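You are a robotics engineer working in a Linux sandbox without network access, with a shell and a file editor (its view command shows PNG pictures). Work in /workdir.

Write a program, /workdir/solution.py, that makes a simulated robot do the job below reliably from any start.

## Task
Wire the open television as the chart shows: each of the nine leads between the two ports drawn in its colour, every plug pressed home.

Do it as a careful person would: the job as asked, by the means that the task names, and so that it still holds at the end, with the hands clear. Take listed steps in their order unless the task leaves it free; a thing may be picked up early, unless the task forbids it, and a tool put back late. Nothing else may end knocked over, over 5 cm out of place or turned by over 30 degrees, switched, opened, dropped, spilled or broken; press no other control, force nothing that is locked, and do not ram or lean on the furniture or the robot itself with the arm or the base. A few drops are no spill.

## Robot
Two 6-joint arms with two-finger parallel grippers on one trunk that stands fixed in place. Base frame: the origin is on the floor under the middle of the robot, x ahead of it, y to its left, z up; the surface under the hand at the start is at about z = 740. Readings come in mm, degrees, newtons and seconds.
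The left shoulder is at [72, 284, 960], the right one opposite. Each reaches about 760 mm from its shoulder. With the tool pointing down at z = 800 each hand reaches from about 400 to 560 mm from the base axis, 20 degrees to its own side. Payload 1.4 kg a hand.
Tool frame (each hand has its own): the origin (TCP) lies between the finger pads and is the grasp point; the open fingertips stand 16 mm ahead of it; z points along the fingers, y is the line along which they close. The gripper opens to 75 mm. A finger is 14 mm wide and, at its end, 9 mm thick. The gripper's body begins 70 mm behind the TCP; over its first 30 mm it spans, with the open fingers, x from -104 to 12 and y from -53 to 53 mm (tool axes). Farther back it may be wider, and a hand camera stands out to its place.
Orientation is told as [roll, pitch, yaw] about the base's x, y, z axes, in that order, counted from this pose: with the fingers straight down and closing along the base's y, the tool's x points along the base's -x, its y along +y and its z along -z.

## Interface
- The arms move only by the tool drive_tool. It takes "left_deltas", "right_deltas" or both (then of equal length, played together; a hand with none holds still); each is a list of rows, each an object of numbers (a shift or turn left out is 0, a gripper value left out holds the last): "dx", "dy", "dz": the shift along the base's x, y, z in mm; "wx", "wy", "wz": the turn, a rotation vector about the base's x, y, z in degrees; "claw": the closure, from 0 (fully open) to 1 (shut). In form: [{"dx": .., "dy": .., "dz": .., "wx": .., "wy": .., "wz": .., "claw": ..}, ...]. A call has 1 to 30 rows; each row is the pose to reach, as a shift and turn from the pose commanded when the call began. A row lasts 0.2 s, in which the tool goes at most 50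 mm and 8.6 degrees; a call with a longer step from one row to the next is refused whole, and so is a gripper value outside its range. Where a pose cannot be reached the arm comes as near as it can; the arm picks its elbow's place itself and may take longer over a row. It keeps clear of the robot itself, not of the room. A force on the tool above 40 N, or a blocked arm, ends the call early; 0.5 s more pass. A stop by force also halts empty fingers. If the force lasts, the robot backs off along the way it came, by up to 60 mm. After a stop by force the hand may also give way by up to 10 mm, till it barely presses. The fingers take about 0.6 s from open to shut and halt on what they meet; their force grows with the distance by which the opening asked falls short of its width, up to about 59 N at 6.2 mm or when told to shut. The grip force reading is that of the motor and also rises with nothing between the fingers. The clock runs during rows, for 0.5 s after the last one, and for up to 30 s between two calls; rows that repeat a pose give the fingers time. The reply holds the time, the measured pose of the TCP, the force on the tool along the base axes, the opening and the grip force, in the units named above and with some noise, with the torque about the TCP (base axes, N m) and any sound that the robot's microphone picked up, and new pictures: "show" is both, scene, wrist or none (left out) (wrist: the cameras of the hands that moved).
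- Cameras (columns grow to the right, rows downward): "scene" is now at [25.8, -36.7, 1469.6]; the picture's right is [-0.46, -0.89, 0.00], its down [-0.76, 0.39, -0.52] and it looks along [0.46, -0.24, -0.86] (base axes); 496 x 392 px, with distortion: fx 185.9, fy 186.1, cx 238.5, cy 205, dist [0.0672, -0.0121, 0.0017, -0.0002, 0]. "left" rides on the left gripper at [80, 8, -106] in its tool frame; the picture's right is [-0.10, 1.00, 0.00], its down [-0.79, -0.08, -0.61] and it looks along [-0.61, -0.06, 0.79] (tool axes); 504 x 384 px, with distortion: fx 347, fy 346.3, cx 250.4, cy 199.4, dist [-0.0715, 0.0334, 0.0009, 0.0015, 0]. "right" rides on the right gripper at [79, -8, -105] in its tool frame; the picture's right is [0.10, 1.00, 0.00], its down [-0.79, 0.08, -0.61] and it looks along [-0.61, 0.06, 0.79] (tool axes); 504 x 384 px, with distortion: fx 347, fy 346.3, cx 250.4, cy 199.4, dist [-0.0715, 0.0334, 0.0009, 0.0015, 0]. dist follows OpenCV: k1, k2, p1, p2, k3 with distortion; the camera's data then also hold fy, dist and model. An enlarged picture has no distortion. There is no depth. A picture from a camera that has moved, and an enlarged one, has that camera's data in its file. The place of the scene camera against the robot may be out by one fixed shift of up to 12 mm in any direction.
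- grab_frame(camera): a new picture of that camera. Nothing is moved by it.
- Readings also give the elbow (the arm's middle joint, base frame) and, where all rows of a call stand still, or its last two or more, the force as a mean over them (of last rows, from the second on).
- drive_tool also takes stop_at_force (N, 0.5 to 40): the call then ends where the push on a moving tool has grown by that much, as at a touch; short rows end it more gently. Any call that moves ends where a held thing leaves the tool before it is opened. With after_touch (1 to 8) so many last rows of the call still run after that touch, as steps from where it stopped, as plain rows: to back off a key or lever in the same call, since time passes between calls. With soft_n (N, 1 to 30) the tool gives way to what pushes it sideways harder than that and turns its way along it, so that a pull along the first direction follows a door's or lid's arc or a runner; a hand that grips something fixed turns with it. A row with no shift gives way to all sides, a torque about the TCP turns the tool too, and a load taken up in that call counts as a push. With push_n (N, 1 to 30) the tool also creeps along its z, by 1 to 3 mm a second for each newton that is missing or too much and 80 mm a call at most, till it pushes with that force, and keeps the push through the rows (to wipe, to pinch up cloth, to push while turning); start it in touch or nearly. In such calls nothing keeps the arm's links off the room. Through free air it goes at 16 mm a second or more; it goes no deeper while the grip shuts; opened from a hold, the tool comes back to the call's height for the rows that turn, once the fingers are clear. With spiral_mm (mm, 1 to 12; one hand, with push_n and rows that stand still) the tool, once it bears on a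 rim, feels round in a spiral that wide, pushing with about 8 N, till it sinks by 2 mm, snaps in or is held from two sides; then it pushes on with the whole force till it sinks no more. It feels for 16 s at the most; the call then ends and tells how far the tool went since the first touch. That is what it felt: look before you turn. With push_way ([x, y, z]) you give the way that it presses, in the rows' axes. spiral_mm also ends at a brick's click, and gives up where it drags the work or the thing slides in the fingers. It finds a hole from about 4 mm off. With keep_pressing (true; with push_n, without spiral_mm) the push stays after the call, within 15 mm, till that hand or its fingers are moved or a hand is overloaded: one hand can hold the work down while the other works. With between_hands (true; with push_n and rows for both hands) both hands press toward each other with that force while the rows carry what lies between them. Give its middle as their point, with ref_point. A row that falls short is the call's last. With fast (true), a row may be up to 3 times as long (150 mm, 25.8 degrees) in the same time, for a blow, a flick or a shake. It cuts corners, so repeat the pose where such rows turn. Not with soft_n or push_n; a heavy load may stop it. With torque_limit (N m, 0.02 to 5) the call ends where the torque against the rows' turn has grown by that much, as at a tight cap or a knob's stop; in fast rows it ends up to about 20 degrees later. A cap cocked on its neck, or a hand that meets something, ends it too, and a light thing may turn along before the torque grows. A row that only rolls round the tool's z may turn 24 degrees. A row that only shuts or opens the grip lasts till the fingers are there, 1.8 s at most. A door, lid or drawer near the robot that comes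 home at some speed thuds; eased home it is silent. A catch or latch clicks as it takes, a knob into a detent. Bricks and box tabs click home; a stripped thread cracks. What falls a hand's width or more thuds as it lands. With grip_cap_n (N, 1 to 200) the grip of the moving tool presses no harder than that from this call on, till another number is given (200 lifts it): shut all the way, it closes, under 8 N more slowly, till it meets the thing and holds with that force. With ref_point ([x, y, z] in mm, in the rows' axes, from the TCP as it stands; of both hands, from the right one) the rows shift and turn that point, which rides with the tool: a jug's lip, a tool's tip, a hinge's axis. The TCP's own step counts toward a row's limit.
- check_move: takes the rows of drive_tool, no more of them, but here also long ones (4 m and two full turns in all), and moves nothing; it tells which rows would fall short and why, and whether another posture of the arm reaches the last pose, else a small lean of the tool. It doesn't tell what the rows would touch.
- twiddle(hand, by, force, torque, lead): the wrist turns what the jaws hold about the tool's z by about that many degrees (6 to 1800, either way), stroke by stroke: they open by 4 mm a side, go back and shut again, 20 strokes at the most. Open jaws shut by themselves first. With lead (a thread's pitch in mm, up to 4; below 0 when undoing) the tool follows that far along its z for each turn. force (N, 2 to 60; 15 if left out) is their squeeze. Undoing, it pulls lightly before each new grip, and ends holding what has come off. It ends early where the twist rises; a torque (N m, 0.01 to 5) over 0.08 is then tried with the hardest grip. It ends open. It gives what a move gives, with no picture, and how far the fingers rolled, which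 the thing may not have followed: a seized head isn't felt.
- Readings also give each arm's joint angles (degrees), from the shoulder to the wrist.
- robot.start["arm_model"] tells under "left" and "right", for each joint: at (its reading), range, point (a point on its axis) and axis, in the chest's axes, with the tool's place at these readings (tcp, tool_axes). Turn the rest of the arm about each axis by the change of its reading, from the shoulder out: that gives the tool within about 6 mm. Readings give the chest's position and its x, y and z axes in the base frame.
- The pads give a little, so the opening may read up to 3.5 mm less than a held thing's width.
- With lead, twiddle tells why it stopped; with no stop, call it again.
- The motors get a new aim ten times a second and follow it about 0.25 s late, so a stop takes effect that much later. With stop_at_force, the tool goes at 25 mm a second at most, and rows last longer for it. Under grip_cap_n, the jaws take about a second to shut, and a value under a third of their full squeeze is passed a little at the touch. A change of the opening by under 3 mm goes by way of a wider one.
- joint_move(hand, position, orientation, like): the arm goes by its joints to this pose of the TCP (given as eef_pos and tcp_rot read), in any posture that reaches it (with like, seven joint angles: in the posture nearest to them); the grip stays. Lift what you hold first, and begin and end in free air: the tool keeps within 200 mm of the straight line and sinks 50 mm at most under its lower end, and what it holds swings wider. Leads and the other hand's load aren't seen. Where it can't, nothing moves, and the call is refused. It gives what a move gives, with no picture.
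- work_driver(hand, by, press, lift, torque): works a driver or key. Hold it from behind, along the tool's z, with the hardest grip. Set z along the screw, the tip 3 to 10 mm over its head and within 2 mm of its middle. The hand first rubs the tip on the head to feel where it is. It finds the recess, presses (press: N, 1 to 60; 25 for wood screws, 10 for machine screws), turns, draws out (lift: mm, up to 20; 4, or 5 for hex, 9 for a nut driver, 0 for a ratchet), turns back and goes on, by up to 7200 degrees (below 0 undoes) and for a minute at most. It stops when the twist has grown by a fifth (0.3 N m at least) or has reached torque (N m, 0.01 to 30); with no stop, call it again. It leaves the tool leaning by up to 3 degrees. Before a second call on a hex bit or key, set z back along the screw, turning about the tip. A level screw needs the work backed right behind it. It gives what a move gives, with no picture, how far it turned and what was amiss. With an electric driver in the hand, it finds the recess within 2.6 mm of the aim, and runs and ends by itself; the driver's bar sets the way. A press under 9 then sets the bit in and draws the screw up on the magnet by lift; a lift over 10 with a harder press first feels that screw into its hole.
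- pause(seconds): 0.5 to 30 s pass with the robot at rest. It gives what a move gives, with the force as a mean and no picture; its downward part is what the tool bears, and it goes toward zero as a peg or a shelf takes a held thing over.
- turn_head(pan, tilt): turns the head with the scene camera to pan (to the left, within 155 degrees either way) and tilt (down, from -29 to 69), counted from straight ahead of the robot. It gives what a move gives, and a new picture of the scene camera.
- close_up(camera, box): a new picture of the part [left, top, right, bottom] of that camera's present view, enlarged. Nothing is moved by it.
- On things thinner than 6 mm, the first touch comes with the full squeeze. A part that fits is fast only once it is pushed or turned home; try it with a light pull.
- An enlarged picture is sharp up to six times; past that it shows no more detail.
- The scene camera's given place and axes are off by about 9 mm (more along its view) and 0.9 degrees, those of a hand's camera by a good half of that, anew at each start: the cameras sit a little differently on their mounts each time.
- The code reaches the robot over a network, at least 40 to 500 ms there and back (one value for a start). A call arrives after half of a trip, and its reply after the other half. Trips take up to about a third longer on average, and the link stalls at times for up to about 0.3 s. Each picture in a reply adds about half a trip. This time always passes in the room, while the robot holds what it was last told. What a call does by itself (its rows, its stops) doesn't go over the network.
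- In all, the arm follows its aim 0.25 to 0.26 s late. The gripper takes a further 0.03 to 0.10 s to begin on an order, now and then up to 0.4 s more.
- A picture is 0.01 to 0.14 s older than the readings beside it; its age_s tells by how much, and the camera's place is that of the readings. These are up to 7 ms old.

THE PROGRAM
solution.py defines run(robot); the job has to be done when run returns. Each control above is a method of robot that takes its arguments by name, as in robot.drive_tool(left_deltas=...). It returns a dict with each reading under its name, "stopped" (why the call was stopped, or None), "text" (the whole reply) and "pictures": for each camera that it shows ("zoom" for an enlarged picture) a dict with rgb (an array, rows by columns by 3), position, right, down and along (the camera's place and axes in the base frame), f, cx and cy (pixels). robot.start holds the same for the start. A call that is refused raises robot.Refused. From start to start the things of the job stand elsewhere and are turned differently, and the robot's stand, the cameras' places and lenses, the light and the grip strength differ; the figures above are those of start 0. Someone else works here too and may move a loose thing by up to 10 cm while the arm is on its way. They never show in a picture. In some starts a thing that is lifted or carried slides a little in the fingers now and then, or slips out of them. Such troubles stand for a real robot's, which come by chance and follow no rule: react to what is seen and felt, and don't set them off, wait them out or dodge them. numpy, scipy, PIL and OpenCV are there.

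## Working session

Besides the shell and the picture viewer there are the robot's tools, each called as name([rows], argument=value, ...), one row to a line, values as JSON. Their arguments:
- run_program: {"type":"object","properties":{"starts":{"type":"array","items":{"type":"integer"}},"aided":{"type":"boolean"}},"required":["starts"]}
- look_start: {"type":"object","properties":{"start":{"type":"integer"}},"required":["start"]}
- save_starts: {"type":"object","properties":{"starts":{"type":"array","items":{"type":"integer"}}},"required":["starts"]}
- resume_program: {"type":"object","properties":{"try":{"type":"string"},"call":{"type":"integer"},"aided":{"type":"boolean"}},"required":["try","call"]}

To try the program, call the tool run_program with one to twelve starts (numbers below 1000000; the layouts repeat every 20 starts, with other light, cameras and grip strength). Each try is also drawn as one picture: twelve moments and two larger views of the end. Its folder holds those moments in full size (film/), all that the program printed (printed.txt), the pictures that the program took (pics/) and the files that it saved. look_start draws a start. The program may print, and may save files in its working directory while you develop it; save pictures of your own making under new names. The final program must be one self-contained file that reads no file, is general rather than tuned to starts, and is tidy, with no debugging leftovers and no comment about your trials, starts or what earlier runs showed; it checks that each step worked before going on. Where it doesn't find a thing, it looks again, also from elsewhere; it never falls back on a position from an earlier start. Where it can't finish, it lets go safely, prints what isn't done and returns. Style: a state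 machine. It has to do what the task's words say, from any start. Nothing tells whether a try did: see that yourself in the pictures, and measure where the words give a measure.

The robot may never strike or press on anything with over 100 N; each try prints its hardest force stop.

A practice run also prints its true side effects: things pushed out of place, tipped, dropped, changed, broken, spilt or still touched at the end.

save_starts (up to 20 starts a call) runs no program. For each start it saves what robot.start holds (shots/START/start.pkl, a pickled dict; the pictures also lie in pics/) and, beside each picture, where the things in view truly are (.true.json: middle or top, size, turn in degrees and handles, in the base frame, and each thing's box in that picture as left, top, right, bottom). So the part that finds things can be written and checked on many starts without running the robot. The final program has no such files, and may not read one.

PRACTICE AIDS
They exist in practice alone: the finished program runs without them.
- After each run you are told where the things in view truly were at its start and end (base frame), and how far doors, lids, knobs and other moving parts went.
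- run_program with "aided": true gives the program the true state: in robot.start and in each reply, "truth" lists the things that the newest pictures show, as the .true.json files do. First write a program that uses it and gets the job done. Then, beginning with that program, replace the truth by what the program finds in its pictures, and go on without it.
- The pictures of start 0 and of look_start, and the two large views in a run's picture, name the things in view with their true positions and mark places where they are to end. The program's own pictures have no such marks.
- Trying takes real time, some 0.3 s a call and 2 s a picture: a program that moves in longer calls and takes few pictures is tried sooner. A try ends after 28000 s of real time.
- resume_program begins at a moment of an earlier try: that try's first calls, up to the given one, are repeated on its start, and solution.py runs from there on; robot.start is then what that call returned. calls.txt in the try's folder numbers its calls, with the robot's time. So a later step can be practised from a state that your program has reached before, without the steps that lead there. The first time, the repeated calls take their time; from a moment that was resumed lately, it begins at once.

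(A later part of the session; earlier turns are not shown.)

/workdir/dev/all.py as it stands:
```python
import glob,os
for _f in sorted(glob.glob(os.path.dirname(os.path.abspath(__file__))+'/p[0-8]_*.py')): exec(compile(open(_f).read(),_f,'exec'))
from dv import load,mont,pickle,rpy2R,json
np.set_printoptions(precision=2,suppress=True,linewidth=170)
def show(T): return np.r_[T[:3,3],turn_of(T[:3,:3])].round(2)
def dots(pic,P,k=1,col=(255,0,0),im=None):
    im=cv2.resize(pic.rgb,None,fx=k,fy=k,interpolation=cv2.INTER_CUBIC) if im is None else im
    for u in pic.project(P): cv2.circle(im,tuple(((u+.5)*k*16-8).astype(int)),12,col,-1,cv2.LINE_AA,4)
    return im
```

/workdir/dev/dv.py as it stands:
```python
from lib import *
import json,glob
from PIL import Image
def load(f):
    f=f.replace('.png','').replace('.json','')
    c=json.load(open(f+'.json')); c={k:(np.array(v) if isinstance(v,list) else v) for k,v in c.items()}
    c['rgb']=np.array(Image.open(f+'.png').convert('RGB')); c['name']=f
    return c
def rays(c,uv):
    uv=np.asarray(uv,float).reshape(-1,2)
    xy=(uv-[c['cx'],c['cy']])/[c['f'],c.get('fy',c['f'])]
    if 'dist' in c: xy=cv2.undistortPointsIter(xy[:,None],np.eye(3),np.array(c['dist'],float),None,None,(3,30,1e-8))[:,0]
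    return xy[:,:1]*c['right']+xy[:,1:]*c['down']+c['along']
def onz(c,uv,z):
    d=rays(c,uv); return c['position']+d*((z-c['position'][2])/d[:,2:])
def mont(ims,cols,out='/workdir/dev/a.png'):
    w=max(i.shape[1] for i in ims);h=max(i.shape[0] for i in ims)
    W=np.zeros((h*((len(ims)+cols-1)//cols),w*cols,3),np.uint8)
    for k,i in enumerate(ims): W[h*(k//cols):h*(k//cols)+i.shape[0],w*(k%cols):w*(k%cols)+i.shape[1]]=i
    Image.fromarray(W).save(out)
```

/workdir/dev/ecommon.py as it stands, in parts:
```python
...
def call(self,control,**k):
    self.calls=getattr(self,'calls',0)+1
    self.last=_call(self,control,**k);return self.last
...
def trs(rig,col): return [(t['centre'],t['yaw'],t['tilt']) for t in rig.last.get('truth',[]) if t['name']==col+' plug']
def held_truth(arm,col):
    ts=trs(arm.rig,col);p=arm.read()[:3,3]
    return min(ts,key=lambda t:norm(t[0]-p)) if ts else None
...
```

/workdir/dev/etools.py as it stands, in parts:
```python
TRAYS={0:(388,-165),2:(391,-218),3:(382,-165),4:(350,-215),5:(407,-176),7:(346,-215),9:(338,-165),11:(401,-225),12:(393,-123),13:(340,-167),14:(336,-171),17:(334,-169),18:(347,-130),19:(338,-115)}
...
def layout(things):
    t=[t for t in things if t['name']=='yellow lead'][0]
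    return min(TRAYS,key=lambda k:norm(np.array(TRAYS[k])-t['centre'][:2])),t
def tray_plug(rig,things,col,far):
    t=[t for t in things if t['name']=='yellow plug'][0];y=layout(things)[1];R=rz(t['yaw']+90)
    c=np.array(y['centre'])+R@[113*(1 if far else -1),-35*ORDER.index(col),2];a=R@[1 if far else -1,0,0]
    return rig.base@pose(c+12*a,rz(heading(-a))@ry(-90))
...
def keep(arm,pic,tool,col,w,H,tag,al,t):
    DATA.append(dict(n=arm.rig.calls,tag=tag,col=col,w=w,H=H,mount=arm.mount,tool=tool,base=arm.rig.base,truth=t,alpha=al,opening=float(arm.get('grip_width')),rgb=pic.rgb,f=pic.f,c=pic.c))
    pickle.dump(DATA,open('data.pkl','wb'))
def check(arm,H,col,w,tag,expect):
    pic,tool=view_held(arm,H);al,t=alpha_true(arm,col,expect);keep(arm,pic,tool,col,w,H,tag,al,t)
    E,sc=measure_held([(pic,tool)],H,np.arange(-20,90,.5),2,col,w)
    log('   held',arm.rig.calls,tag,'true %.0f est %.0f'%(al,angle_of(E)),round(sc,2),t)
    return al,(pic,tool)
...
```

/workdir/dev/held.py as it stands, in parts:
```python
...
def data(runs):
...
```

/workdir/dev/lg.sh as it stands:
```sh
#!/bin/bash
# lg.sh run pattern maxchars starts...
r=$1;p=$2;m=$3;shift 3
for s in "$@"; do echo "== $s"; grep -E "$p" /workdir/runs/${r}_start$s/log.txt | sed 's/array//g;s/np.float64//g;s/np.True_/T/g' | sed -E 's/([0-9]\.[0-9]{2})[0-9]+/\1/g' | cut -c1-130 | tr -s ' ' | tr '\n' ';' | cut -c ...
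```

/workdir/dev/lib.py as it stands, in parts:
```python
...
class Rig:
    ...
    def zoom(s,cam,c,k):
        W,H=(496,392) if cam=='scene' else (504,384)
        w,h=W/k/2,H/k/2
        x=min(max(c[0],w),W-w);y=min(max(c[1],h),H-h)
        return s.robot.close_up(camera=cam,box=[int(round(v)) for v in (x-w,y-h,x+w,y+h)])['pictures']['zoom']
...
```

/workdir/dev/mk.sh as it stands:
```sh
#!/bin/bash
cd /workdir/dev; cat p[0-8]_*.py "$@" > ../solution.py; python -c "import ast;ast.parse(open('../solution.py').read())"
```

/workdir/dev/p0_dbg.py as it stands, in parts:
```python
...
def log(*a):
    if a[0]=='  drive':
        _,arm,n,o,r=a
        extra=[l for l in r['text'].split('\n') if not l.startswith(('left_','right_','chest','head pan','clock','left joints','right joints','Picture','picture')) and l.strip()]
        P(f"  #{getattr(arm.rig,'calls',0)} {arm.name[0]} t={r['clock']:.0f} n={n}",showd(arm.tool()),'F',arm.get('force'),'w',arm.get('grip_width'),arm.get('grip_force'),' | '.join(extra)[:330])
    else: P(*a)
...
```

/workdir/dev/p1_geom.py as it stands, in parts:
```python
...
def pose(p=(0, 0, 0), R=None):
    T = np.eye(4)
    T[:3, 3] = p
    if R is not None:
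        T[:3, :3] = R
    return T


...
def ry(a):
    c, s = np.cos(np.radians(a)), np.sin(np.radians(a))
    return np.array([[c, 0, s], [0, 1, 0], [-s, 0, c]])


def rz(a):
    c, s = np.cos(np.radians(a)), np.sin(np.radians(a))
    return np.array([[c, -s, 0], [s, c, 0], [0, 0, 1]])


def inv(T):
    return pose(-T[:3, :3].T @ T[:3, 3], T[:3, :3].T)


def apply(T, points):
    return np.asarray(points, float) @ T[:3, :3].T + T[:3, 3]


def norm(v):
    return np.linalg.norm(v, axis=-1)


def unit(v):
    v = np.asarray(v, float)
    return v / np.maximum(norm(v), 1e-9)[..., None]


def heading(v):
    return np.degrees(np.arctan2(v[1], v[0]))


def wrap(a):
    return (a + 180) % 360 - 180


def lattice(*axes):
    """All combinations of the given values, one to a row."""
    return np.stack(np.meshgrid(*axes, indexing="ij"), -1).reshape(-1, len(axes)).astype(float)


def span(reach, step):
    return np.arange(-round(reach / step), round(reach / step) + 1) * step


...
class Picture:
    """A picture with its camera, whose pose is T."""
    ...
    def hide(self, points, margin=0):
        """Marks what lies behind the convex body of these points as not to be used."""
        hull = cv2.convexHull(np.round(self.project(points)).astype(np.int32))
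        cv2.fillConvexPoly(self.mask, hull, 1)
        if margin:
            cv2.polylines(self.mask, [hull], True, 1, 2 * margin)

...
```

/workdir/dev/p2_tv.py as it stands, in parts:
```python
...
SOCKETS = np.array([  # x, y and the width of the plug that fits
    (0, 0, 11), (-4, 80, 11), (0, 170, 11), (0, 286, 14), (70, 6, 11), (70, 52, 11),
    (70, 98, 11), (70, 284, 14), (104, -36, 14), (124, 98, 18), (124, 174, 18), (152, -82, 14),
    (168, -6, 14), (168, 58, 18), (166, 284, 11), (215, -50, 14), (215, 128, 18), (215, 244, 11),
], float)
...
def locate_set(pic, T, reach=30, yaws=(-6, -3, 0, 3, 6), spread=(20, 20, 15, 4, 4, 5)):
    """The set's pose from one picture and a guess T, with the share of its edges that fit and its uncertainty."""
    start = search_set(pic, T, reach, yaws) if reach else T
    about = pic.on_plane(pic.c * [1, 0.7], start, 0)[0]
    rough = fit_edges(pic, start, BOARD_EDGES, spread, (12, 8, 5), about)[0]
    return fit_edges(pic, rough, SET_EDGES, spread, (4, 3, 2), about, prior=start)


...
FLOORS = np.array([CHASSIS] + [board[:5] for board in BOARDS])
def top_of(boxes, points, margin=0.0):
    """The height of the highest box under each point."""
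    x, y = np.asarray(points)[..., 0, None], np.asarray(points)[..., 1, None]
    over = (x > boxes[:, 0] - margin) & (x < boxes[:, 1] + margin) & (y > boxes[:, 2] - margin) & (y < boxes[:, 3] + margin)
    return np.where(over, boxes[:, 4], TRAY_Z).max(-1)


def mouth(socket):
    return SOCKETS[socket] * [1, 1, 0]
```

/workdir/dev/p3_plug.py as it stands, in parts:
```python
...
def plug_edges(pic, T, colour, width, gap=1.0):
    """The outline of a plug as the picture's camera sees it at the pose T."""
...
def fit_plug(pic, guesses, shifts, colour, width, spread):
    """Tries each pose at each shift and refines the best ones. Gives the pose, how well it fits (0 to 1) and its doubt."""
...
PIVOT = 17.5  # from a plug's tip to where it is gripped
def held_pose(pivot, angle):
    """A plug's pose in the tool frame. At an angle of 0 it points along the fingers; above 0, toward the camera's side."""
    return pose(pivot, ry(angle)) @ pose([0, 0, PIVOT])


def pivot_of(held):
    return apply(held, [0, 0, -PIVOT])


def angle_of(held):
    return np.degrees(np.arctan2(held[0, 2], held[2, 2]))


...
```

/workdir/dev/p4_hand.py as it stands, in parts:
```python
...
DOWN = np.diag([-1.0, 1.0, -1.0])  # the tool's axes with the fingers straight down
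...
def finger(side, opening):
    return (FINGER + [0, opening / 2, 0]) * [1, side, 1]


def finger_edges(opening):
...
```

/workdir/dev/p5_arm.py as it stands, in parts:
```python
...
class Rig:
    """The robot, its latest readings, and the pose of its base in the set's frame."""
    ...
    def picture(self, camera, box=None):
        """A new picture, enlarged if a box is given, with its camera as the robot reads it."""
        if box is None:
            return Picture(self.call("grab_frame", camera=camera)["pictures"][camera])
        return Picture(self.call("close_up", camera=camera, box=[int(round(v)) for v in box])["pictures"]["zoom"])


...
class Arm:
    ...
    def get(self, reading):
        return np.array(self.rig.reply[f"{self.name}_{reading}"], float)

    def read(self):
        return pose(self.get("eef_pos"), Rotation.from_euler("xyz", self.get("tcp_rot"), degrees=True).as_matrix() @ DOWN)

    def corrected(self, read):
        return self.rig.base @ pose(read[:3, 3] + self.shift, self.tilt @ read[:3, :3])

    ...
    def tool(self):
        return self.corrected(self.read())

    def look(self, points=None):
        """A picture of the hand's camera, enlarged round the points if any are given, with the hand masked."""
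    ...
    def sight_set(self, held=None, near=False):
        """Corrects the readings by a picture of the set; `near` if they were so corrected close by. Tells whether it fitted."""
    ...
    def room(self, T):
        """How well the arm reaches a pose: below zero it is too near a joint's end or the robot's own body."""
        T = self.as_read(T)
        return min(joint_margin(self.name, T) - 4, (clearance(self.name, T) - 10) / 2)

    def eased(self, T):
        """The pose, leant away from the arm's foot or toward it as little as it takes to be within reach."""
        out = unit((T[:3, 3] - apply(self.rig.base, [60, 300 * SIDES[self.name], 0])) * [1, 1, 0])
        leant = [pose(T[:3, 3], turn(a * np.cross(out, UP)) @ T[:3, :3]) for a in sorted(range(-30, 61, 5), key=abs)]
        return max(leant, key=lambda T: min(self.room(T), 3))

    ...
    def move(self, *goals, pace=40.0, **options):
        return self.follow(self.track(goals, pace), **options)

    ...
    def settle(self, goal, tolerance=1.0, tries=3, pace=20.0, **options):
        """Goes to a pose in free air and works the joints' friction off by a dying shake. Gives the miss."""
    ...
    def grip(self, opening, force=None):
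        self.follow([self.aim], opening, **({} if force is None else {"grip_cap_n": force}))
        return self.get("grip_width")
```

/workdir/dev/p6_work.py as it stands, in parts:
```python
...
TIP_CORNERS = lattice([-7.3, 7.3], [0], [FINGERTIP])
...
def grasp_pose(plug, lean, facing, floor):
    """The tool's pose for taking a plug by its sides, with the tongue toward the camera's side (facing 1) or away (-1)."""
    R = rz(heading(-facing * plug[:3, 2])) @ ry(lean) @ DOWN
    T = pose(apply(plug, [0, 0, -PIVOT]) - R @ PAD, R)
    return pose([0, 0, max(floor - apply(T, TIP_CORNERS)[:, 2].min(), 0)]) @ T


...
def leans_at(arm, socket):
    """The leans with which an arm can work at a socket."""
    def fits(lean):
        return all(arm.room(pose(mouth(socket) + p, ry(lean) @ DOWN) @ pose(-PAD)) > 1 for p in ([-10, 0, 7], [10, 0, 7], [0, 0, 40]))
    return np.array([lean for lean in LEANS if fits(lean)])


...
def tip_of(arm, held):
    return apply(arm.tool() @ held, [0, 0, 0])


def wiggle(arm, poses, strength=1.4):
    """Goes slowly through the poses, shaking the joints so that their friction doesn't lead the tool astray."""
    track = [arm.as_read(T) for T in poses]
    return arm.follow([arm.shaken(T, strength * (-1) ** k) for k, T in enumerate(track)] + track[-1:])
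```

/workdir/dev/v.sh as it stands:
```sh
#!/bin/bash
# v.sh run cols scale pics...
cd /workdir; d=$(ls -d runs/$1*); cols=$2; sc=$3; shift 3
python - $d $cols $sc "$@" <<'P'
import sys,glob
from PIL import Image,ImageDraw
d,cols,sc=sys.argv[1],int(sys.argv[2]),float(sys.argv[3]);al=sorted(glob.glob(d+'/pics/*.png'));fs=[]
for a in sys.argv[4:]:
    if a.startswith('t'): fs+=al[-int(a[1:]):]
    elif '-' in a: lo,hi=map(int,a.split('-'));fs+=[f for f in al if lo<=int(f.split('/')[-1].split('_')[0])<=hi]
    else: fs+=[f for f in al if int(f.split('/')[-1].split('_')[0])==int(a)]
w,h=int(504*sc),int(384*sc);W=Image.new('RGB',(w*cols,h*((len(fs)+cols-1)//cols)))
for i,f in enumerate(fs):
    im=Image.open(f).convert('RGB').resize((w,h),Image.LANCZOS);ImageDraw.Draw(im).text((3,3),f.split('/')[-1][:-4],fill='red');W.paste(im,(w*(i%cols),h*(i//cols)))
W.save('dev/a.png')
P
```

View /workdir/dev/a.png

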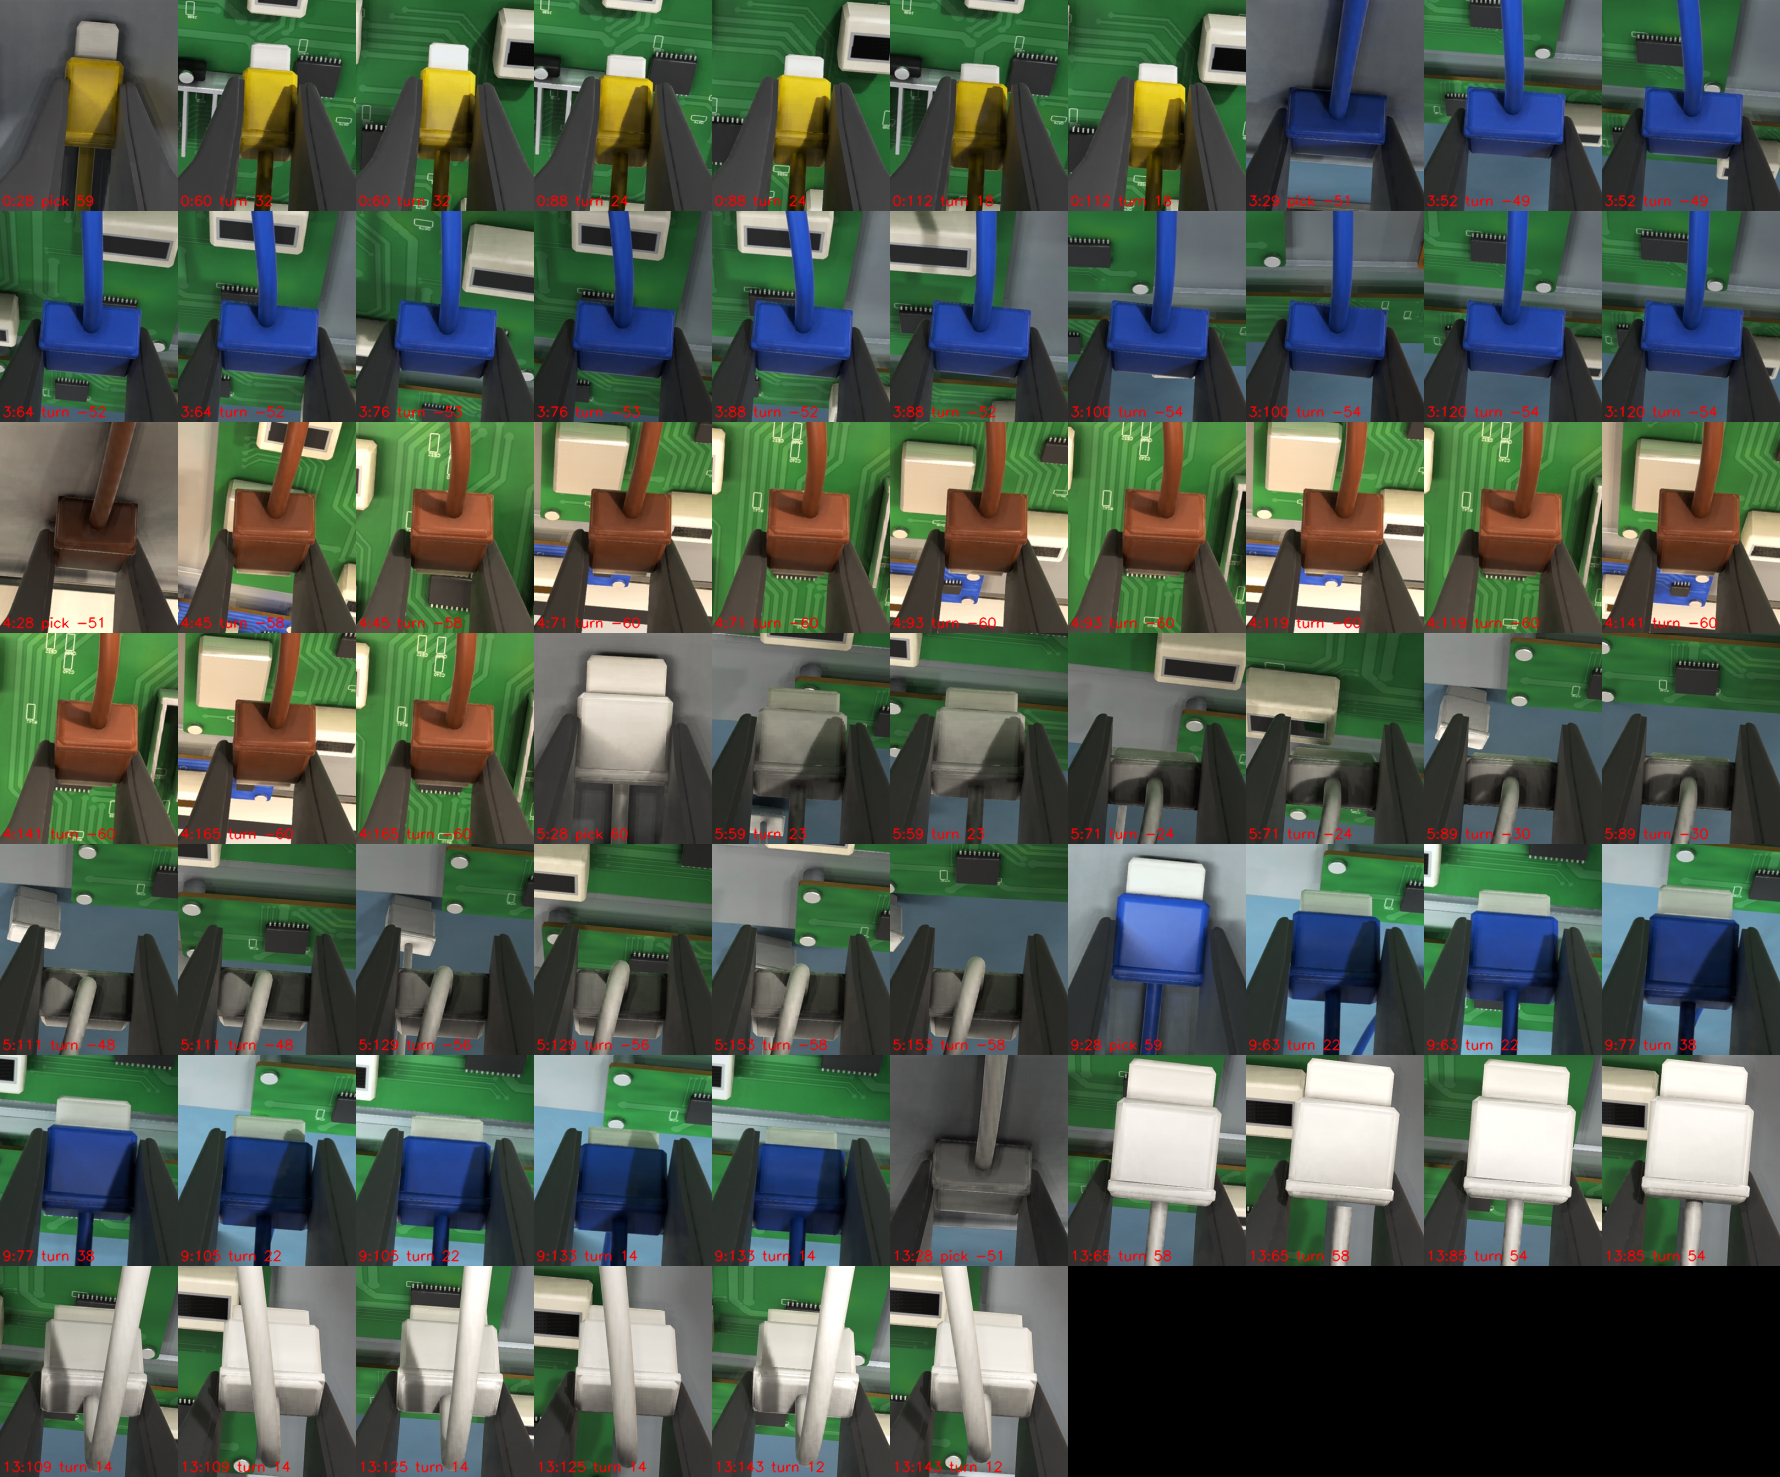

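```bash
cd /workdir; dev/lg.sh 029 "floor by|^H |^plug" 420 0 2 3 4 5 7 9 11 12 13; sed -n 1,32p runs/029_start2/log.txt | cut -c1-190; cat runs/029_start2/printed.txt | head -20
```

```text
== 0
plug [ 3.9 -147.8 -40.5] 179.50 0.98;plug [ 5.7 -147. -37.7] -178.96 0.92;floor by touch -39.89 by sight -41.35;H [-2.3 0. 13.8] 56.41;

== 2
plug [ -71.3 -302.7 -52.2] 171.51 1.0;plug [ -72.5 -299.5 -55.3] 171.27 0.81;floor by touch -48.49 by sight -59.46;H [-9.5 0. 9.2] 55.79;

== 3
plug [ 251.2 -213.9 -52.7] 3.57 0.98;plug [ 250.5 -212.7 -51.4] 3.97 0.91;floor by touch -54.98 by sight -54.43;H [ 6.8 0. 10.6] -45.95;

== 4
plug [ 235.5 -240.4 -26.2] -2.14 0.97;plug [ 233.9 -239. -26. ] -4.36 0.81;floor by touch -28.63 by sight -31.22;H [ 6.3 0. 11. ] -52.88;

== 5
plug [ -66.2 -300.3 -33.2] 170.99 0.99;plug [ -63.8 -300.4 -32.4] 171.60 0.78;floor by touch -38.09 by sight -37.22;H [-1.5 0. 14.2] 60.67;

== 7
plug [ 176.6 -290.5 -53.6] -10.68 0.99;plug [ 173.9 -291.2 -50.6] -10.97 0.98;floor by touch -54.36 by sight -54.27;H [ 6.4 0. 10.9] -47.83;

== 9
plug [ -0.9 -179.5 -38.6] 177.81 1.0;plug [ -2.1 -178.2 -37.4] 178.18 0.9;floor by touch -38.43 by sight -40.41;H [-2.6 0. 13.5] 54.05;

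== 11
plug [ 229.8 -187.7 -49.7] -7.04 0.94;plug [ 224.6 -189.2 -45.7] -6.62 0.93;floor by touch -49.74 by sight -50.14;H [ 6.5 0. 10.9] -50.68;

== 12
plug [ -13.1 -225.3 -55.1] 174.21 1.0;plug [ -13.5 -223.3 -55.7] 174.42 0.85;floor by touch -52.86 by sight -58.75;H [-8.1 0. 10.1] 52.54;

== 13
plug [ 304.6 -291.5 -42.1] 5.66 0.55;plug [ 298.5 -289.1 -42.1] 7.50 0.85;floor by touch -46.83 by sight -46.50;H [ 5.7 0. 11.5] -50.36;

  #1 l t=6 n=19 [ 100.5  578.1 1002.2    0.7    0.4   -0. ] F [0.8 1.7 0.5] w 75.0 0.0 
set [314.6 -26.  786.1  -0.2  -0.4   5. ] 0.7421524598616963
layout 2 ('green', 4, 1, 2)
  #4 r t=11 n=12 [ 75.7 -23.2 129.8   0.2   0.   -0.2] F [-5.7 -4.2 -1.3] w 75.0 0.0 
sight 20 [-12.1 -14.3   1.3   2.1   2.6  -2.7] 0.97 [0.2 0.1 0.4 0.2 0.2 0.1]
grab room 31.916402847502056
  #6 r t=14 n=11 [ -55.3 -286.1   25.2    1.8   29.4   -8.7] F [-1.   0.5  0.5] w 19.3 0.2 
plug [ -71.3 -302.7  -52.2] 171.5107245007954 1.0
  #8 r t=18 n=13 [ -47.3 -305.6  -21.4    2.3   29.9   -8.3] F [-1.2 -0.2  0.1] w 19.3 0.0 
plug [ -72.5 -299.5  -55.3] 171.27040712662003 0.81
  #10 r t=22 n=11 [ -49.2 -304.2  -30.5    2.    30.    -8.6] F [ 0.6 -1.4  1.1] w 19.3 0.3 
  #11 r t=25 n=11 [ -49.5 -304.2  -30.6    2.1   29.8   -8.7] F [-0.6  0.   1.4] w 19.3 0.2 
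  #12 r t=26 n=4 [ -49.1 -303.4  -32.     2.1   30.6   -8.5] F [ 1.2 -1.3  8.8] w 19.3 0.5 
  #13 r t=27 n=1 [ -49.1 -303.4  -31.9    2.1   30.6   -8.5] F [ 1.4 -0.7  8.6] w 19.3 0.1 
  #14 r t=29 n=1 [ -53.6 -303.5  -31.7    1.8   31.9   -8.4] F [ 2.  -1.1  8.8] w 10.6 5.0 
GRIP 1 0 2.0 10.6 5.0
  #15 r t=30 n=1 [ -55.2 -301.9  -31.4    1.8   32.5   -8.4] F [ 0.8 -0.6  8.2] w 18.6 0.1 
  #16 r t=32 n=1 [ -55.7 -302.8  -31.4    1.7   32.6   -8.4] F [ 1.3 -0.2  6.7] w 10.2 25.2 
GRIP 1.5 0 2.0 10.2 25.2
  #17 r t=33 n=1 [ -56.3 -301.9  -31.1    2.1   32.7   -8.6] F [0.5 0.2 6.6] w 19.1 0.0 
  #18 r t=35 n=1 [ -56.1 -302.4  -31.3    1.7   32.7   -8.4] F [1.4 0.5 7. ] w 10.5 4.1 
GRIP 2 0 1.4 10.5 4.1
  #19 r t=36 n=1 [ -56.4 -301.7  -31.1    2.1   32.7   -8.6] F [0.  0.6 6.9] w 18.6 0.0 
  #20 r t=37 n=1 [ -56.3 -301.7  -31.3    1.9   32.7   -8.6] F [ 0.5 -0.1  6.4] w 10.8 3.4 
GRIP 3 0 1.5 10.8 3.4
  #21 r t=38 n=1 [ -56.5 -300.9  -31.2    2.2   32.8   -8.7] F [ 0.5 -1.3  7.1] w 18.8 0.1 
  #22 r t=40 n=1 [ -57.1 -301.7  -31.3    1.7   32.9   -8.5] F [ 2.2 -0.8  7.6] w 9.8 23.5 
GRIP 1 0 2.0 9.8 23.5
  #23 r t=41 n=1 [ -57.5 -300.9  -31.     2.2   33.1   -8.6] F [ 0.7 -0.3  7.3] w 19.0 0.0 
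  #24 r t=43 n=1 [ -57.6 -302.   -31.1    1.9   33.    -8.6] F [ 0.4 -0.3  6.4] w 11.0 3.4 
GRIP 1.5 0 1.4 11.0 3.4
  #25 r t=44 n=1 [ -57.7 -300.7  -31.     1.9   33.1   -8.5] F [0.8 0.1 6.1] w 18.8 0.1 
```

```bash
cd /workdir/dev; cat held2.py | head -30; python - <<'E'
from all import *
ims=[]
for s in (0,2,5,9,12,3,4,7,11,13):
    d=pickle.load(open(f'../runs/029_start{s}/data.pkl','rb'))[0]
    print(s,show(d['mount']),d['opening'],d['col'])
    if s in (0,2,12,9):
        p=Picture(dict(rgb=d['rgb'],position=d['mount'][:3,3],right=d['mount'][:3,0],down=d['mount'][:3,1],along=d['mount'][:3,2],f=d['f'][0],cx=d['c'][0],cy=d['c'][1]))
        E=finger_edges(d['opening']);im=dots(p,E[:,:3])
        im=dots(p,np.vstack([finger(1,d['opening']),finger(-1,d['opening'])]),col=(0,255,255),im=im)
        ims.append(im)
mont(ims,4)
E
```

```text
from held import *
ims=[];E=[]
for d in data(['021','025','027']):
    pic=mk(d);c=np.array([-1.5,0,12.3]);t=time.time()
    H,sc=measure_held([(pic,np.eye(4))],held_pose(c,0),np.arange(-10,90,.5),2,d['col'],d['w'])
    al=angle_of(H)
    print(d['run'],d['n'],d['col'],'%.0f/%.0f'%(d['alpha'],al),'%.1f'%(pivot_of(H)-c)[0],round(sc,2),end=' | ')
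    if abs(al-d['alpha'])>4: ims.append(crop(pic,apply(H,plug_edges(pic,H,d['col'],d['w'])[:,:3]),'%d %.0f/%.0f'%(d['n'],d['alpha'],al)))
print(time.time()-t)
mont(ims[::max(1,len(ims)//16)][:16],8)
0 [  82.95   -8.85 -120.01  -30.66  -27.82   81.08] 10.0 yellow
2 [  80.38  -12.1  -103.83  -30.45  -27.77   80.95] 10.8 green
5 [  75.91   -2.24 -101.85  -30.74  -27.58   81.23] 17.7 white
9 [  83.73   -8.84 -107.28  -30.32  -27.96   80.79] 18.0 blue
12 [  77.8    -8.66 -105.96  -30.4   -27.88   81.21] 13.7 brown
3 [ 75.72  -2.68 -98.13 -30.79 -27.52  81.31] 17.6 blue
4 [  82.65  -11.76 -105.33  -30.67  -27.72   81.13] 13.6 brown
7 [  87.66   -5.98 -111.35  -30.61  -27.89   81.04] 9.9 green
11 [  78.1   -10.89 -111.28  -30.71  -27.88   81.26] 10.1 yellow
13 [  76.13   -3.2  -110.29  -30.44  -27.46   81.15] 17.6 white
```

View /workdir/dev/a.png

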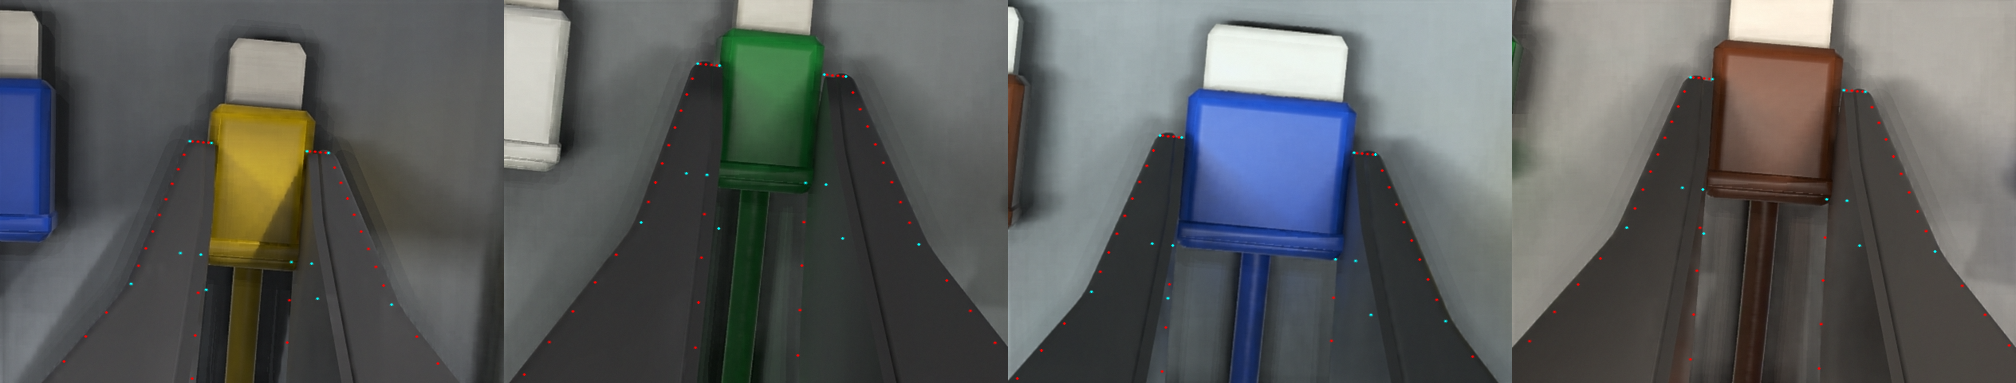

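```bash
cd /workdir/dev; cat dv.py | head -30; python - <<'E'
from all import *
import glob
for s in (0,2,12,9):
    d=pickle.load(open(f'../runs/029_start{s}/data.pkl','rb'))[0]
    p=Picture(dict(rgb=d['rgb'],position=d['mount'][:3,3],right=d['mount'][:3,0],down=d['mount'][:3,1],along=d['mount'][:3,2],f=d['f'][0],cx=d['c'][0],cy=d['c'][1]))
    for side in (-1,1): p.hide(finger(side,d['opening']),6)
    ray=unit(np.array([0,0,13])-p.eye)
    T,sh,db=fit_plug(p,[held_pose([-2,0,13.5],57)],lattice(span(6,.5),span(1,.5),span(6,.5)),d['col'],d['w'],(10,10,10,3,3,3))
    print(s,pivot_of(T),angle_of(T),sh,db)
print(sorted(glob.glob('../runs/029_start2/pics/0[012]*.png')))
E
./v.sh 029_start2 3 1.2 5-10
```

```text
from lib import *
import json,glob
from PIL import Image
def load(f):
    f=f.replace('.png','').replace('.json','')
    c=json.load(open(f+'.json')); c={k:(np.array(v) if isinstance(v,list) else v) for k,v in c.items()}
    c['rgb']=np.array(Image.open(f+'.png').convert('RGB')); c['name']=f
    return c
def rays(c,uv):
    uv=np.asarray(uv,float).reshape(-1,2)
    xy=(uv-[c['cx'],c['cy']])/[c['f'],c.get('fy',c['f'])]
    if 'dist' in c: xy=cv2.undistortPointsIter(xy[:,None],np.eye(3),np.array(c['dist'],float),None,None,(3,30,1e-8))[:,0]
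    return xy[:,:1]*c['right']+xy[:,1:]*c['down']+c['along']
def onz(c,uv,z):
    d=rays(c,uv); return c['position']+d*((z-c['position'][2])/d[:,2:])
def mont(ims,cols,out='/workdir/dev/a.png'):
    w=max(i.shape[1] for i in ims);h=max(i.shape[0] for i in ims)
    W=np.zeros((h*((len(ims)+cols-1)//cols),w*cols,3),np.uint8)
    for k,i in enumerate(ims): W[h*(k//cols):h*(k//cols)+i.shape[0],w*(k%cols):w*(k%cols)+i.shape[1]]=i
    Image.fromarray(W).save(out)
0 [-4.32  0.72 20.82] 58.177502769326814 0.9782608695652174 [0.86 0.08 0.1  0.51 1.29 1.  ]
2 [-4.52  0.41  5.41] 57.576315530736935 0.5409189275235087 [2.39 0.3  0.1  1.14 2.5  2.4 ]
12 [-2.66 -0.03 17.36] 56.66213554936739 0.90625 [0.57 0.16 0.17 0.46 2.94 2.58]
9 [-1.24  0.24 16.28] 53.07926513589838 0.8983050847457628 [0.49 0.1  0.08 0.28 1.04 1.55]
['../runs/029_start2/pics/000_left.png', '../runs/029_start2/pics/000_right.png', '../runs/029_start2/pics/000_scene.png', '../runs/029_start2/pics/003_scene.png', '../runs/029_start2/pics/004_scene.png', '../runs/029_start2/pics/006_right.png', '../runs/029_start2/pics/009_zoom.png', '../runs/029_start2/pics/011_zoom.png']
```

View /workdir/dev/a.png

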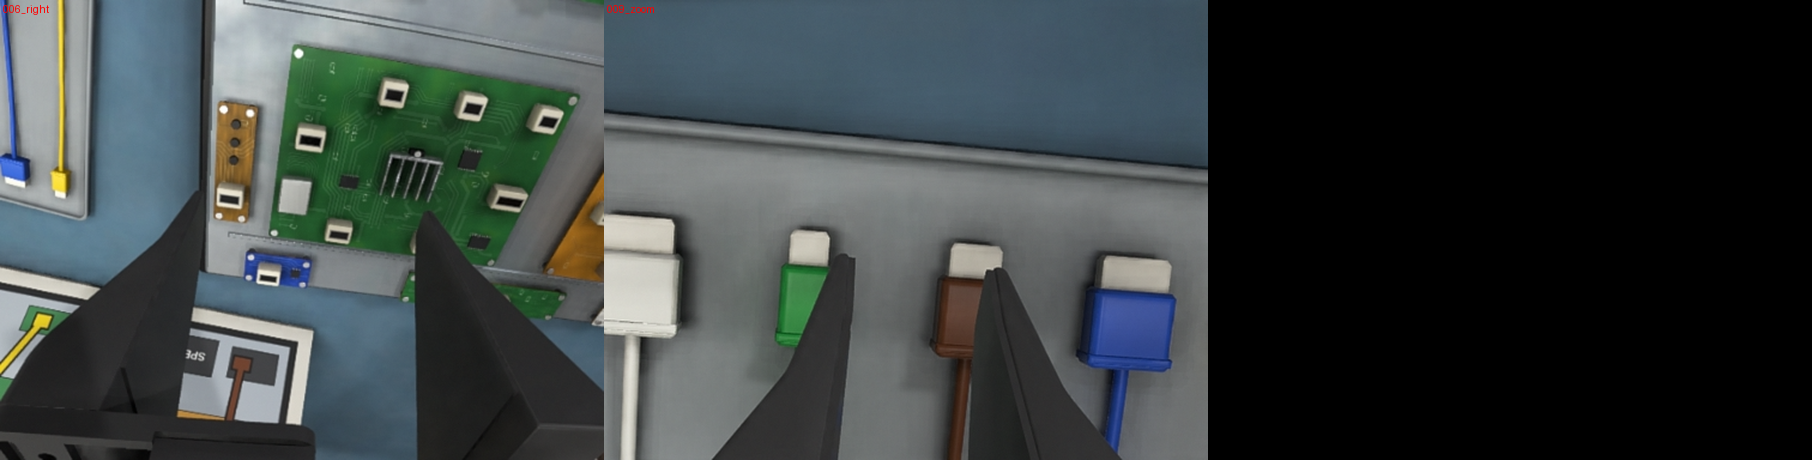

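```bash
cd /workdir/dev; python - <<'E'
from all import *
import glob
ims=[]
for s in (0,2,12,9,3,4,7,13):
    d=pickle.load(open(f'../runs/029_start{s}/data.pkl','rb'))[0]
    f=sorted(glob.glob(f'../runs/029_start{s}/pics/*zoom.png'))[1]
    c=load(f);p=Picture(c);p.T=d['mount']
    flip=s in (3,4,7,13);al=-52 if flip else 60
    for side in (-1,1): p.hide(finger(side,d['w']+8.3),6)
    up=ry(al)@[1,0,0]*(-1 if flip else 1)
    g=held_pose(np.array([0,0,13.5])-18*up,al)
    sh=lattice(span(6,.75),span(4,.75),span(10,1))@g[:3,:3].T
    T,sh,db=fit_plug(p,[g],sh,d['col'],d['w'],(10,10,10,3,3,3))
    print(s,pivot_of(T),angle_of(T),round(sh,2),db)
    ims.append(dots(p,apply(T,plug_edges(p,T,d['col'],d['w'])[:,:3])))
mont(ims,4)
E
```

```text
0 [-11.36   3.74  28.69] 59.600913289095224 0.82 [0.9  0.06 0.04 0.27 0.84 0.67]
2 [-9.1   2.15 32.58] 58.903853898241636 0.8 [0.58 0.06 0.04 0.26 0.77 0.58]
12 [-8.73  2.56 29.9 ] 55.5960321234307 0.89 [0.46 0.03 0.05 0.26 0.66 0.54]
9 [-10.3    1.93  31.56] 58.019504193714226 0.83 [0.53 0.05 0.05 0.19 0.82 0.73]
3 [13.97  0.34 27.07] -47.11816467876014 0.91 [0.12 0.05 0.32 0.31 0.24 0.33]
4 [15.81  2.01 24.22] -49.53339593045759 0.87 [0.2  0.06 0.5  0.27 0.31 0.47]
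7 [11.02 -0.88 24.71] -49.398302328019305 0.97 [0.2  0.06 0.57 0.31 0.31 0.49]
13 [16.45  2.8  25.38] -51.658969822851155 0.85 [0.15 0.04 0.29 0.26 0.21 0.33]
```

View /workdir/dev/a.png

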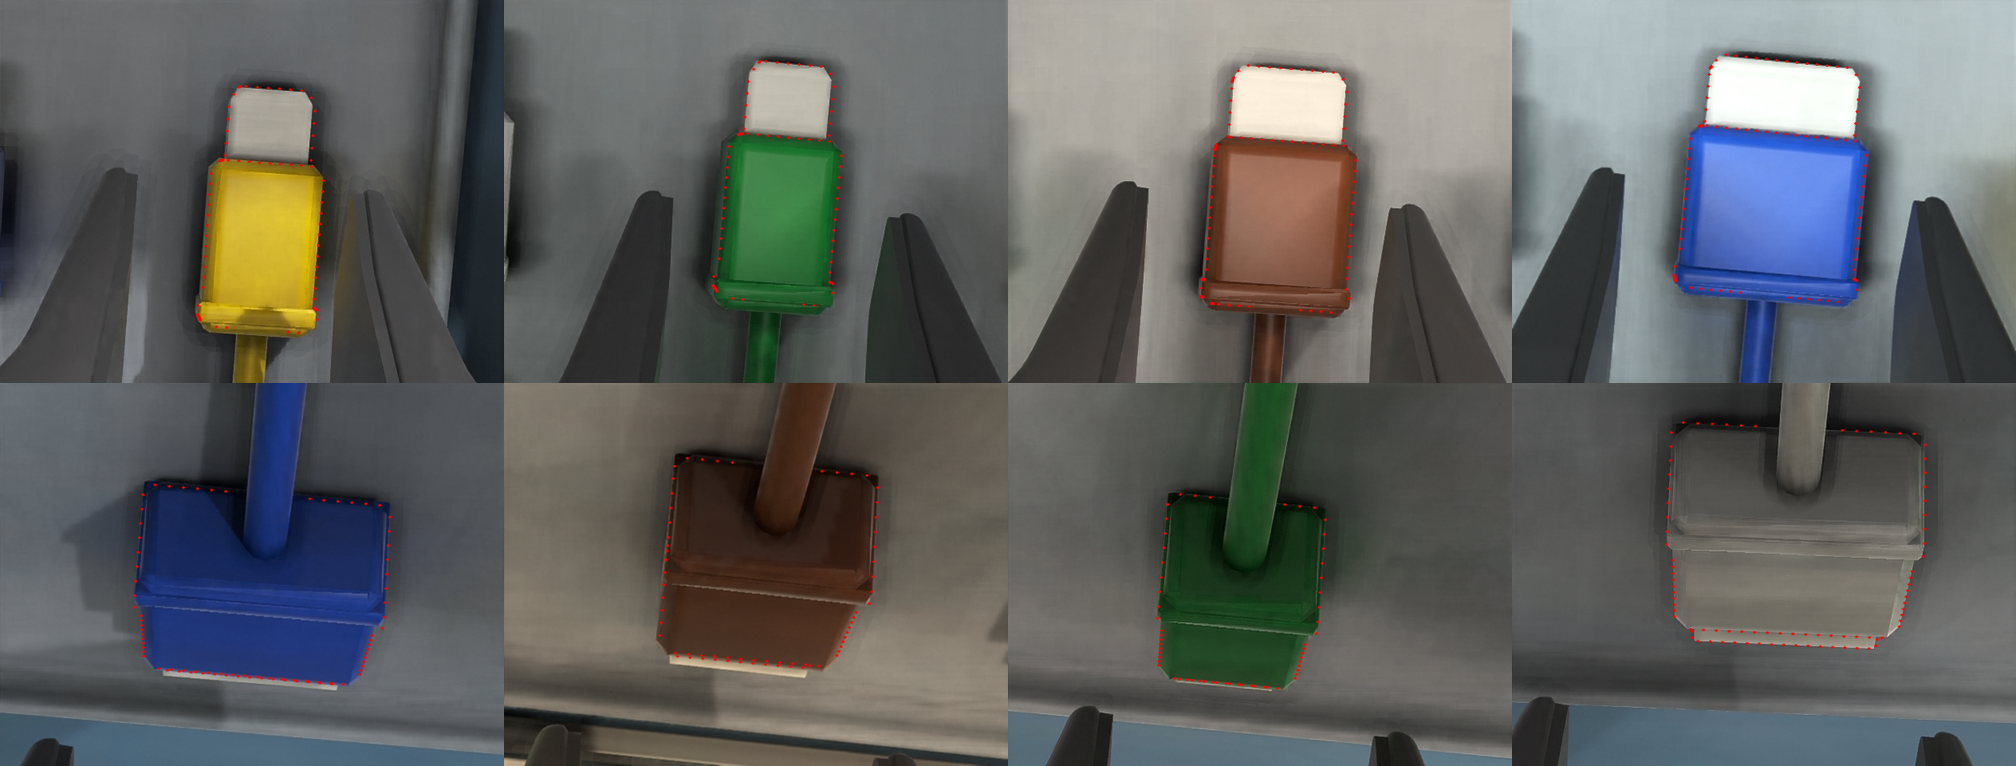

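```bash
cd /workdir/dev; cat > e22.py <<'E'
def tr(arm,col,txt):
    t=held_truth(arm,col);P('     T',txt,'true',t and ([int(v) for v in t[0]],t[2]),'F',arm.get('force'),'g',arm.get('grip_force'))
def touch_down(arm,goal,beyond=12):
    """Lowers the hand to a pose, or on by so many mm, till something bears it; then eases off."""
    top=arm.corrected(arm.aim)[2,3]-goal[2,3]
    for depth in range(3,beyond+1,3):
        wiggle(arm,[pose([0,0,z])@goal for z in np.linspace(top,-depth,int((top+depth)/2.5)+2)[1:]],1.0)
        top,borne=-depth,arm.read()[2,3]-arm.aim[2,3]
        log('   borne',depth,borne)
        if borne>2.2:
            wiggle(arm,[pose([0,0,borne-depth])@goal]*3,1.0);return True
    return False
def grab2(arm,P,col,w,lean,facing,side=0):
    G=lambda P:grasp_pose(P@pose([0,side,0]),lean,facing,P[2,3]-4.5)
    arm.move(pose([0,0,120])@G(P),pose([0,0,50])@G(P),opening=60)
    for h,reach in ((50,30),(18,6)):
        pic=arm.look(apply(P,lattice([0],[-reach-12,reach+12],[-24-reach,reach])))
        Gs=[pose(P[:3,3],rz(a)@P[:3,:3]) for a in (-6,0,6)]
        P,sh,d=fit_plug(pic,Gs,lattice(span(reach,1.5),span(reach,1.5),[-8,0,8] if h>20 else [0]),col,w,(10,10,10,3,3,3))
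        P=pose(P[:3,3],rz(heading(-P[:3,2]))@ry(-90))
        log('plug',P[:3,3],heading(P[:3,2]),round(sh,2))
        arm.settle(pose([0,0,18 if h>20 else 10])@G(P),2,2,opening=w+9)
    touch_down(arm,G(P));T=arm.tool()
    for k in range(4):
        light=float(arm.grip(0,1.5))
        if arm.get('grip_force')<9 or k==3: break
        arm.grip(w+8)
    log('GRIP',k,light,arm.get('grip_force'))
    if light<5: return None
    al=angle_of(inv(T)@P);low=apply(T,TIP_CORNERS)[:,2].min();c=apply(P,[0,0,-PIVOT]);log('floor by touch',low,'by sight',c[2]-4.5);c[2]=low+4.5
    H=held_pose(apply(inv(T),c)*[1,0,1],al);log('H',pivot_of(H),al)
    check(arm,H,col,w,'picked',al)
    return H
def lay2(arm,H,tip,sock,facing,last):
    S=mouth(sock);u=unit((tip-S)*[1,1,0]);lean=-facing*10
    def at(p,yaw,lean=lean): return pose(p,rz(yaw)@ry(lean)@DOWN)@pose(-pivot_of(H))
    T=arm.tool();back=unit(-(T@H)[:3,2]*[1,1,0]);yaw=wrap(heading(facing*u));p=apply(T,pivot_of(H));y0=wrap(heading(facing*back))
    goals=[pose([0,0,25])@T,at(p+back*30+[0,0,110],y0),at((p+back*80)*[1,1,0]+[0,0,195],y0),at(tip*[1,1,0]-75*u+[0,0,195],yaw)]
    goals=[arm.eased(G) for G in goals];log('lay room',[round(arm.room(G)) for G in goals]);arm.move(*goals,pace=25)
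    D=norm((tip-S)[:2])
    goals=[at(tip+[0,0,h]-u*r,yaw) for r,h in ((80,180),(115,160),(min(D+10,150),125),(D+5,85))]+[at(S+[0,0,40],0,last)]
    goals=[arm.eased(G) for G in goals];log('lay room',[round(arm.room(G)) for G in goals]);arm.move(*goals,pace=15)
def snap_pic(arm,col,w,H,tag):
    pic=arm.look(apply(arm.tool()@pose(pivot_of(H),ry(-35)),lattice([-20,24],[-16,16],[0])));keep(arm,pic,arm.tool(),col,w,H,tag,(held_truth(arm,col) or [0,0,0])[2],None)
def in_slot(arm,H,col,w,sock,lean):
    S=mouth(sock);side=np.sign(angle_of(H)+lean);pivot=pivot_of(H)
    at=lambda tip:pose(S+tip,ry(lean)@DOWN)@pose(-H[:3,3])
    arm.move(at([0,0,22]));arm.sight_set(H)
    arm.settle(at([0,0,8]),1.5,2);arm.sight_set(H,near=True)
    arm.settle(at([0,0,3]),1,2);arm.sight_set(H,near=True)
    tr(arm,col,f'hover {tip_of(arm,H)-S} tilt {angle_of(H)+lean:.0f}');snap_pic(arm,col,w,H,'hover')
    way=[[side*1.0,0,z] for z in (2,1,0,-1,-2,-3)]+[[side*x,y,-4.5] for x,y in ((0.5,1.5),(0,3),(-.5,1.5),(-1,0),(-1.5,-1.5),(-2,-3),(-2.5,-1.5),(-3,0),(-4,0),(-5,0),(-6,0),(-7,0))]
    t=wiggle(arm,[at(p) for p in way])
    for k in range(10):
        arm.sight_set(H,near=True);p=apply(arm.tool(),pivot)-S;lead=apply(arm.corrected(arm.aim),pivot)-S-p
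        tr(arm,col,f'pivot {p} lead {lead}')
        if k in (0,3): snap_pic(arm,col,w,H,'push')
        if side*p[0]<1 or p[2]<6: break
        aim=arm.corrected(arm.aim);step=np.array([-side*min(5,side*p[0]+1),-0.3*lead[1],np.clip(-5-lead[2],-1.5,1.5)])
        t+=wiggle(arm,[pose(step*k/4)@aim for k in range(1,5)])
    aim=arm.corrected(arm.aim);goal=pose([-p[0]-lead[0],-lead[1],0])
    t+=wiggle(arm,[pose(goal[:3,3]*k/8)@aim for k in range(1,9)]+[goal@aim]*4)
    arm.sight_set(H,near=True);p=apply(arm.tool(),pivot)-S
    tr(arm,col,f'relaxed {p} snap {"snap" in t}');snap_pic(arm,col,w,H,'relax')
    if norm(p[:2])>5 or 'snap' in t: return 'snap' in t
    arm.grip(0,200);aim=arm.corrected(arm.aim)
    for k in range(3):
        t=wiggle(arm,[pose([0,0,-7*k-7*j/5])@aim for j in range(1,6)],2)
        tr(arm,col,f'press {k} {apply(arm.tool(),pivot)-S} snap {"snap" in t}')
        if 'snap' in t: break
    return 'snap' in t
def let_go(arm,w):
    T=arm.tool();wiggle(arm,[pose([0,0,-1])@T]*4);arm.grip(w+14,200);T=arm.tool();arm.move(T@pose([0,0,-25]),arm.eased(pose([0,0,90])@T@pose([0,0,-25])),pace=20)
def run(robot):
    rig=Rig(robot);L,R=rig.arms['left'],rig.arms['right'];things=robot.start['truth']
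    L.move(pose([300,250,1000],DOWN),pose([100,580,1000],DOWN))
    rig.call('turn_head',pan=-5,tilt=62);pic=rig.picture('scene')
    T,share,d=locate_set(pic,pose([270,-20,788]),reach=120,yaws=span(12,3),spread=(20,20,4,1,1,5));log('set',show(T),share);rig.base=inv(T)
    k=layout(things)[0];n=sorted(TRAYS).index(k);D=(130,150,170)[n%3]
    for col,sock,facing,phi in (('blue',13,1,85),('yellow',(5,4)[n%2],1,-20),('green',(0,1)[n%2],1,(35,25)[n%2]),('brown',8,-1,215)):
        w=SOCKETS[sock,2];R.move(R.eased(pose([80,-40,130],DOWN)));R.sight_set()
        H=grab2(R,tray_plug(rig,things,col,facing<0),col,w,32 if facing>0 else -40,facing,side=-2*(col=='yellow')*facing)
        if H is None: log('MISSED');continue
        Ls=leans_at(R,sock);lean=max(Ls.min(),-35) if facing>0 else Ls.max()
        tip=mouth(sock)+rz(phi)@[D,0,0];tip[2]=top_of(FLOORS,tip)
        lay2(R,H,tip,sock,facing,lean);R.sight_set(H)
        al,v=check(R,H,col,w,'carried',angle_of(H));log('JOB',col,sock,'lean',lean,'alpha',round(angle_of(H)),round(al))
        H=held_pose(pivot_of(H),al)
        ok=in_slot(R,H,col,w,sock,lean);let_go(R,w)
        R.move(R.eased(pose(tip*[1,1,0]+[-20,0,120],DOWN)),opening=70);R.sight_set()
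        pic=R.look(tip+lattice([-50,50],[-50,50],[0]));keep(R,pic,R.tool(),col,w,H,'free',0,None)
        log('RESULT',col,ok,'D',D,'phi',phi,'meant',tip,[(apply(rig.base,c).round(),y,t) for c,y,t in trs(rig,col)])
    R.move(pose([60,-350,200],DOWN));rig.picture('scene',(130,160,290,286))
E
./mk.sh ecommon.py etools.py e22.py; cd ..; python -c "import solution"
```

```text
(no output)
```

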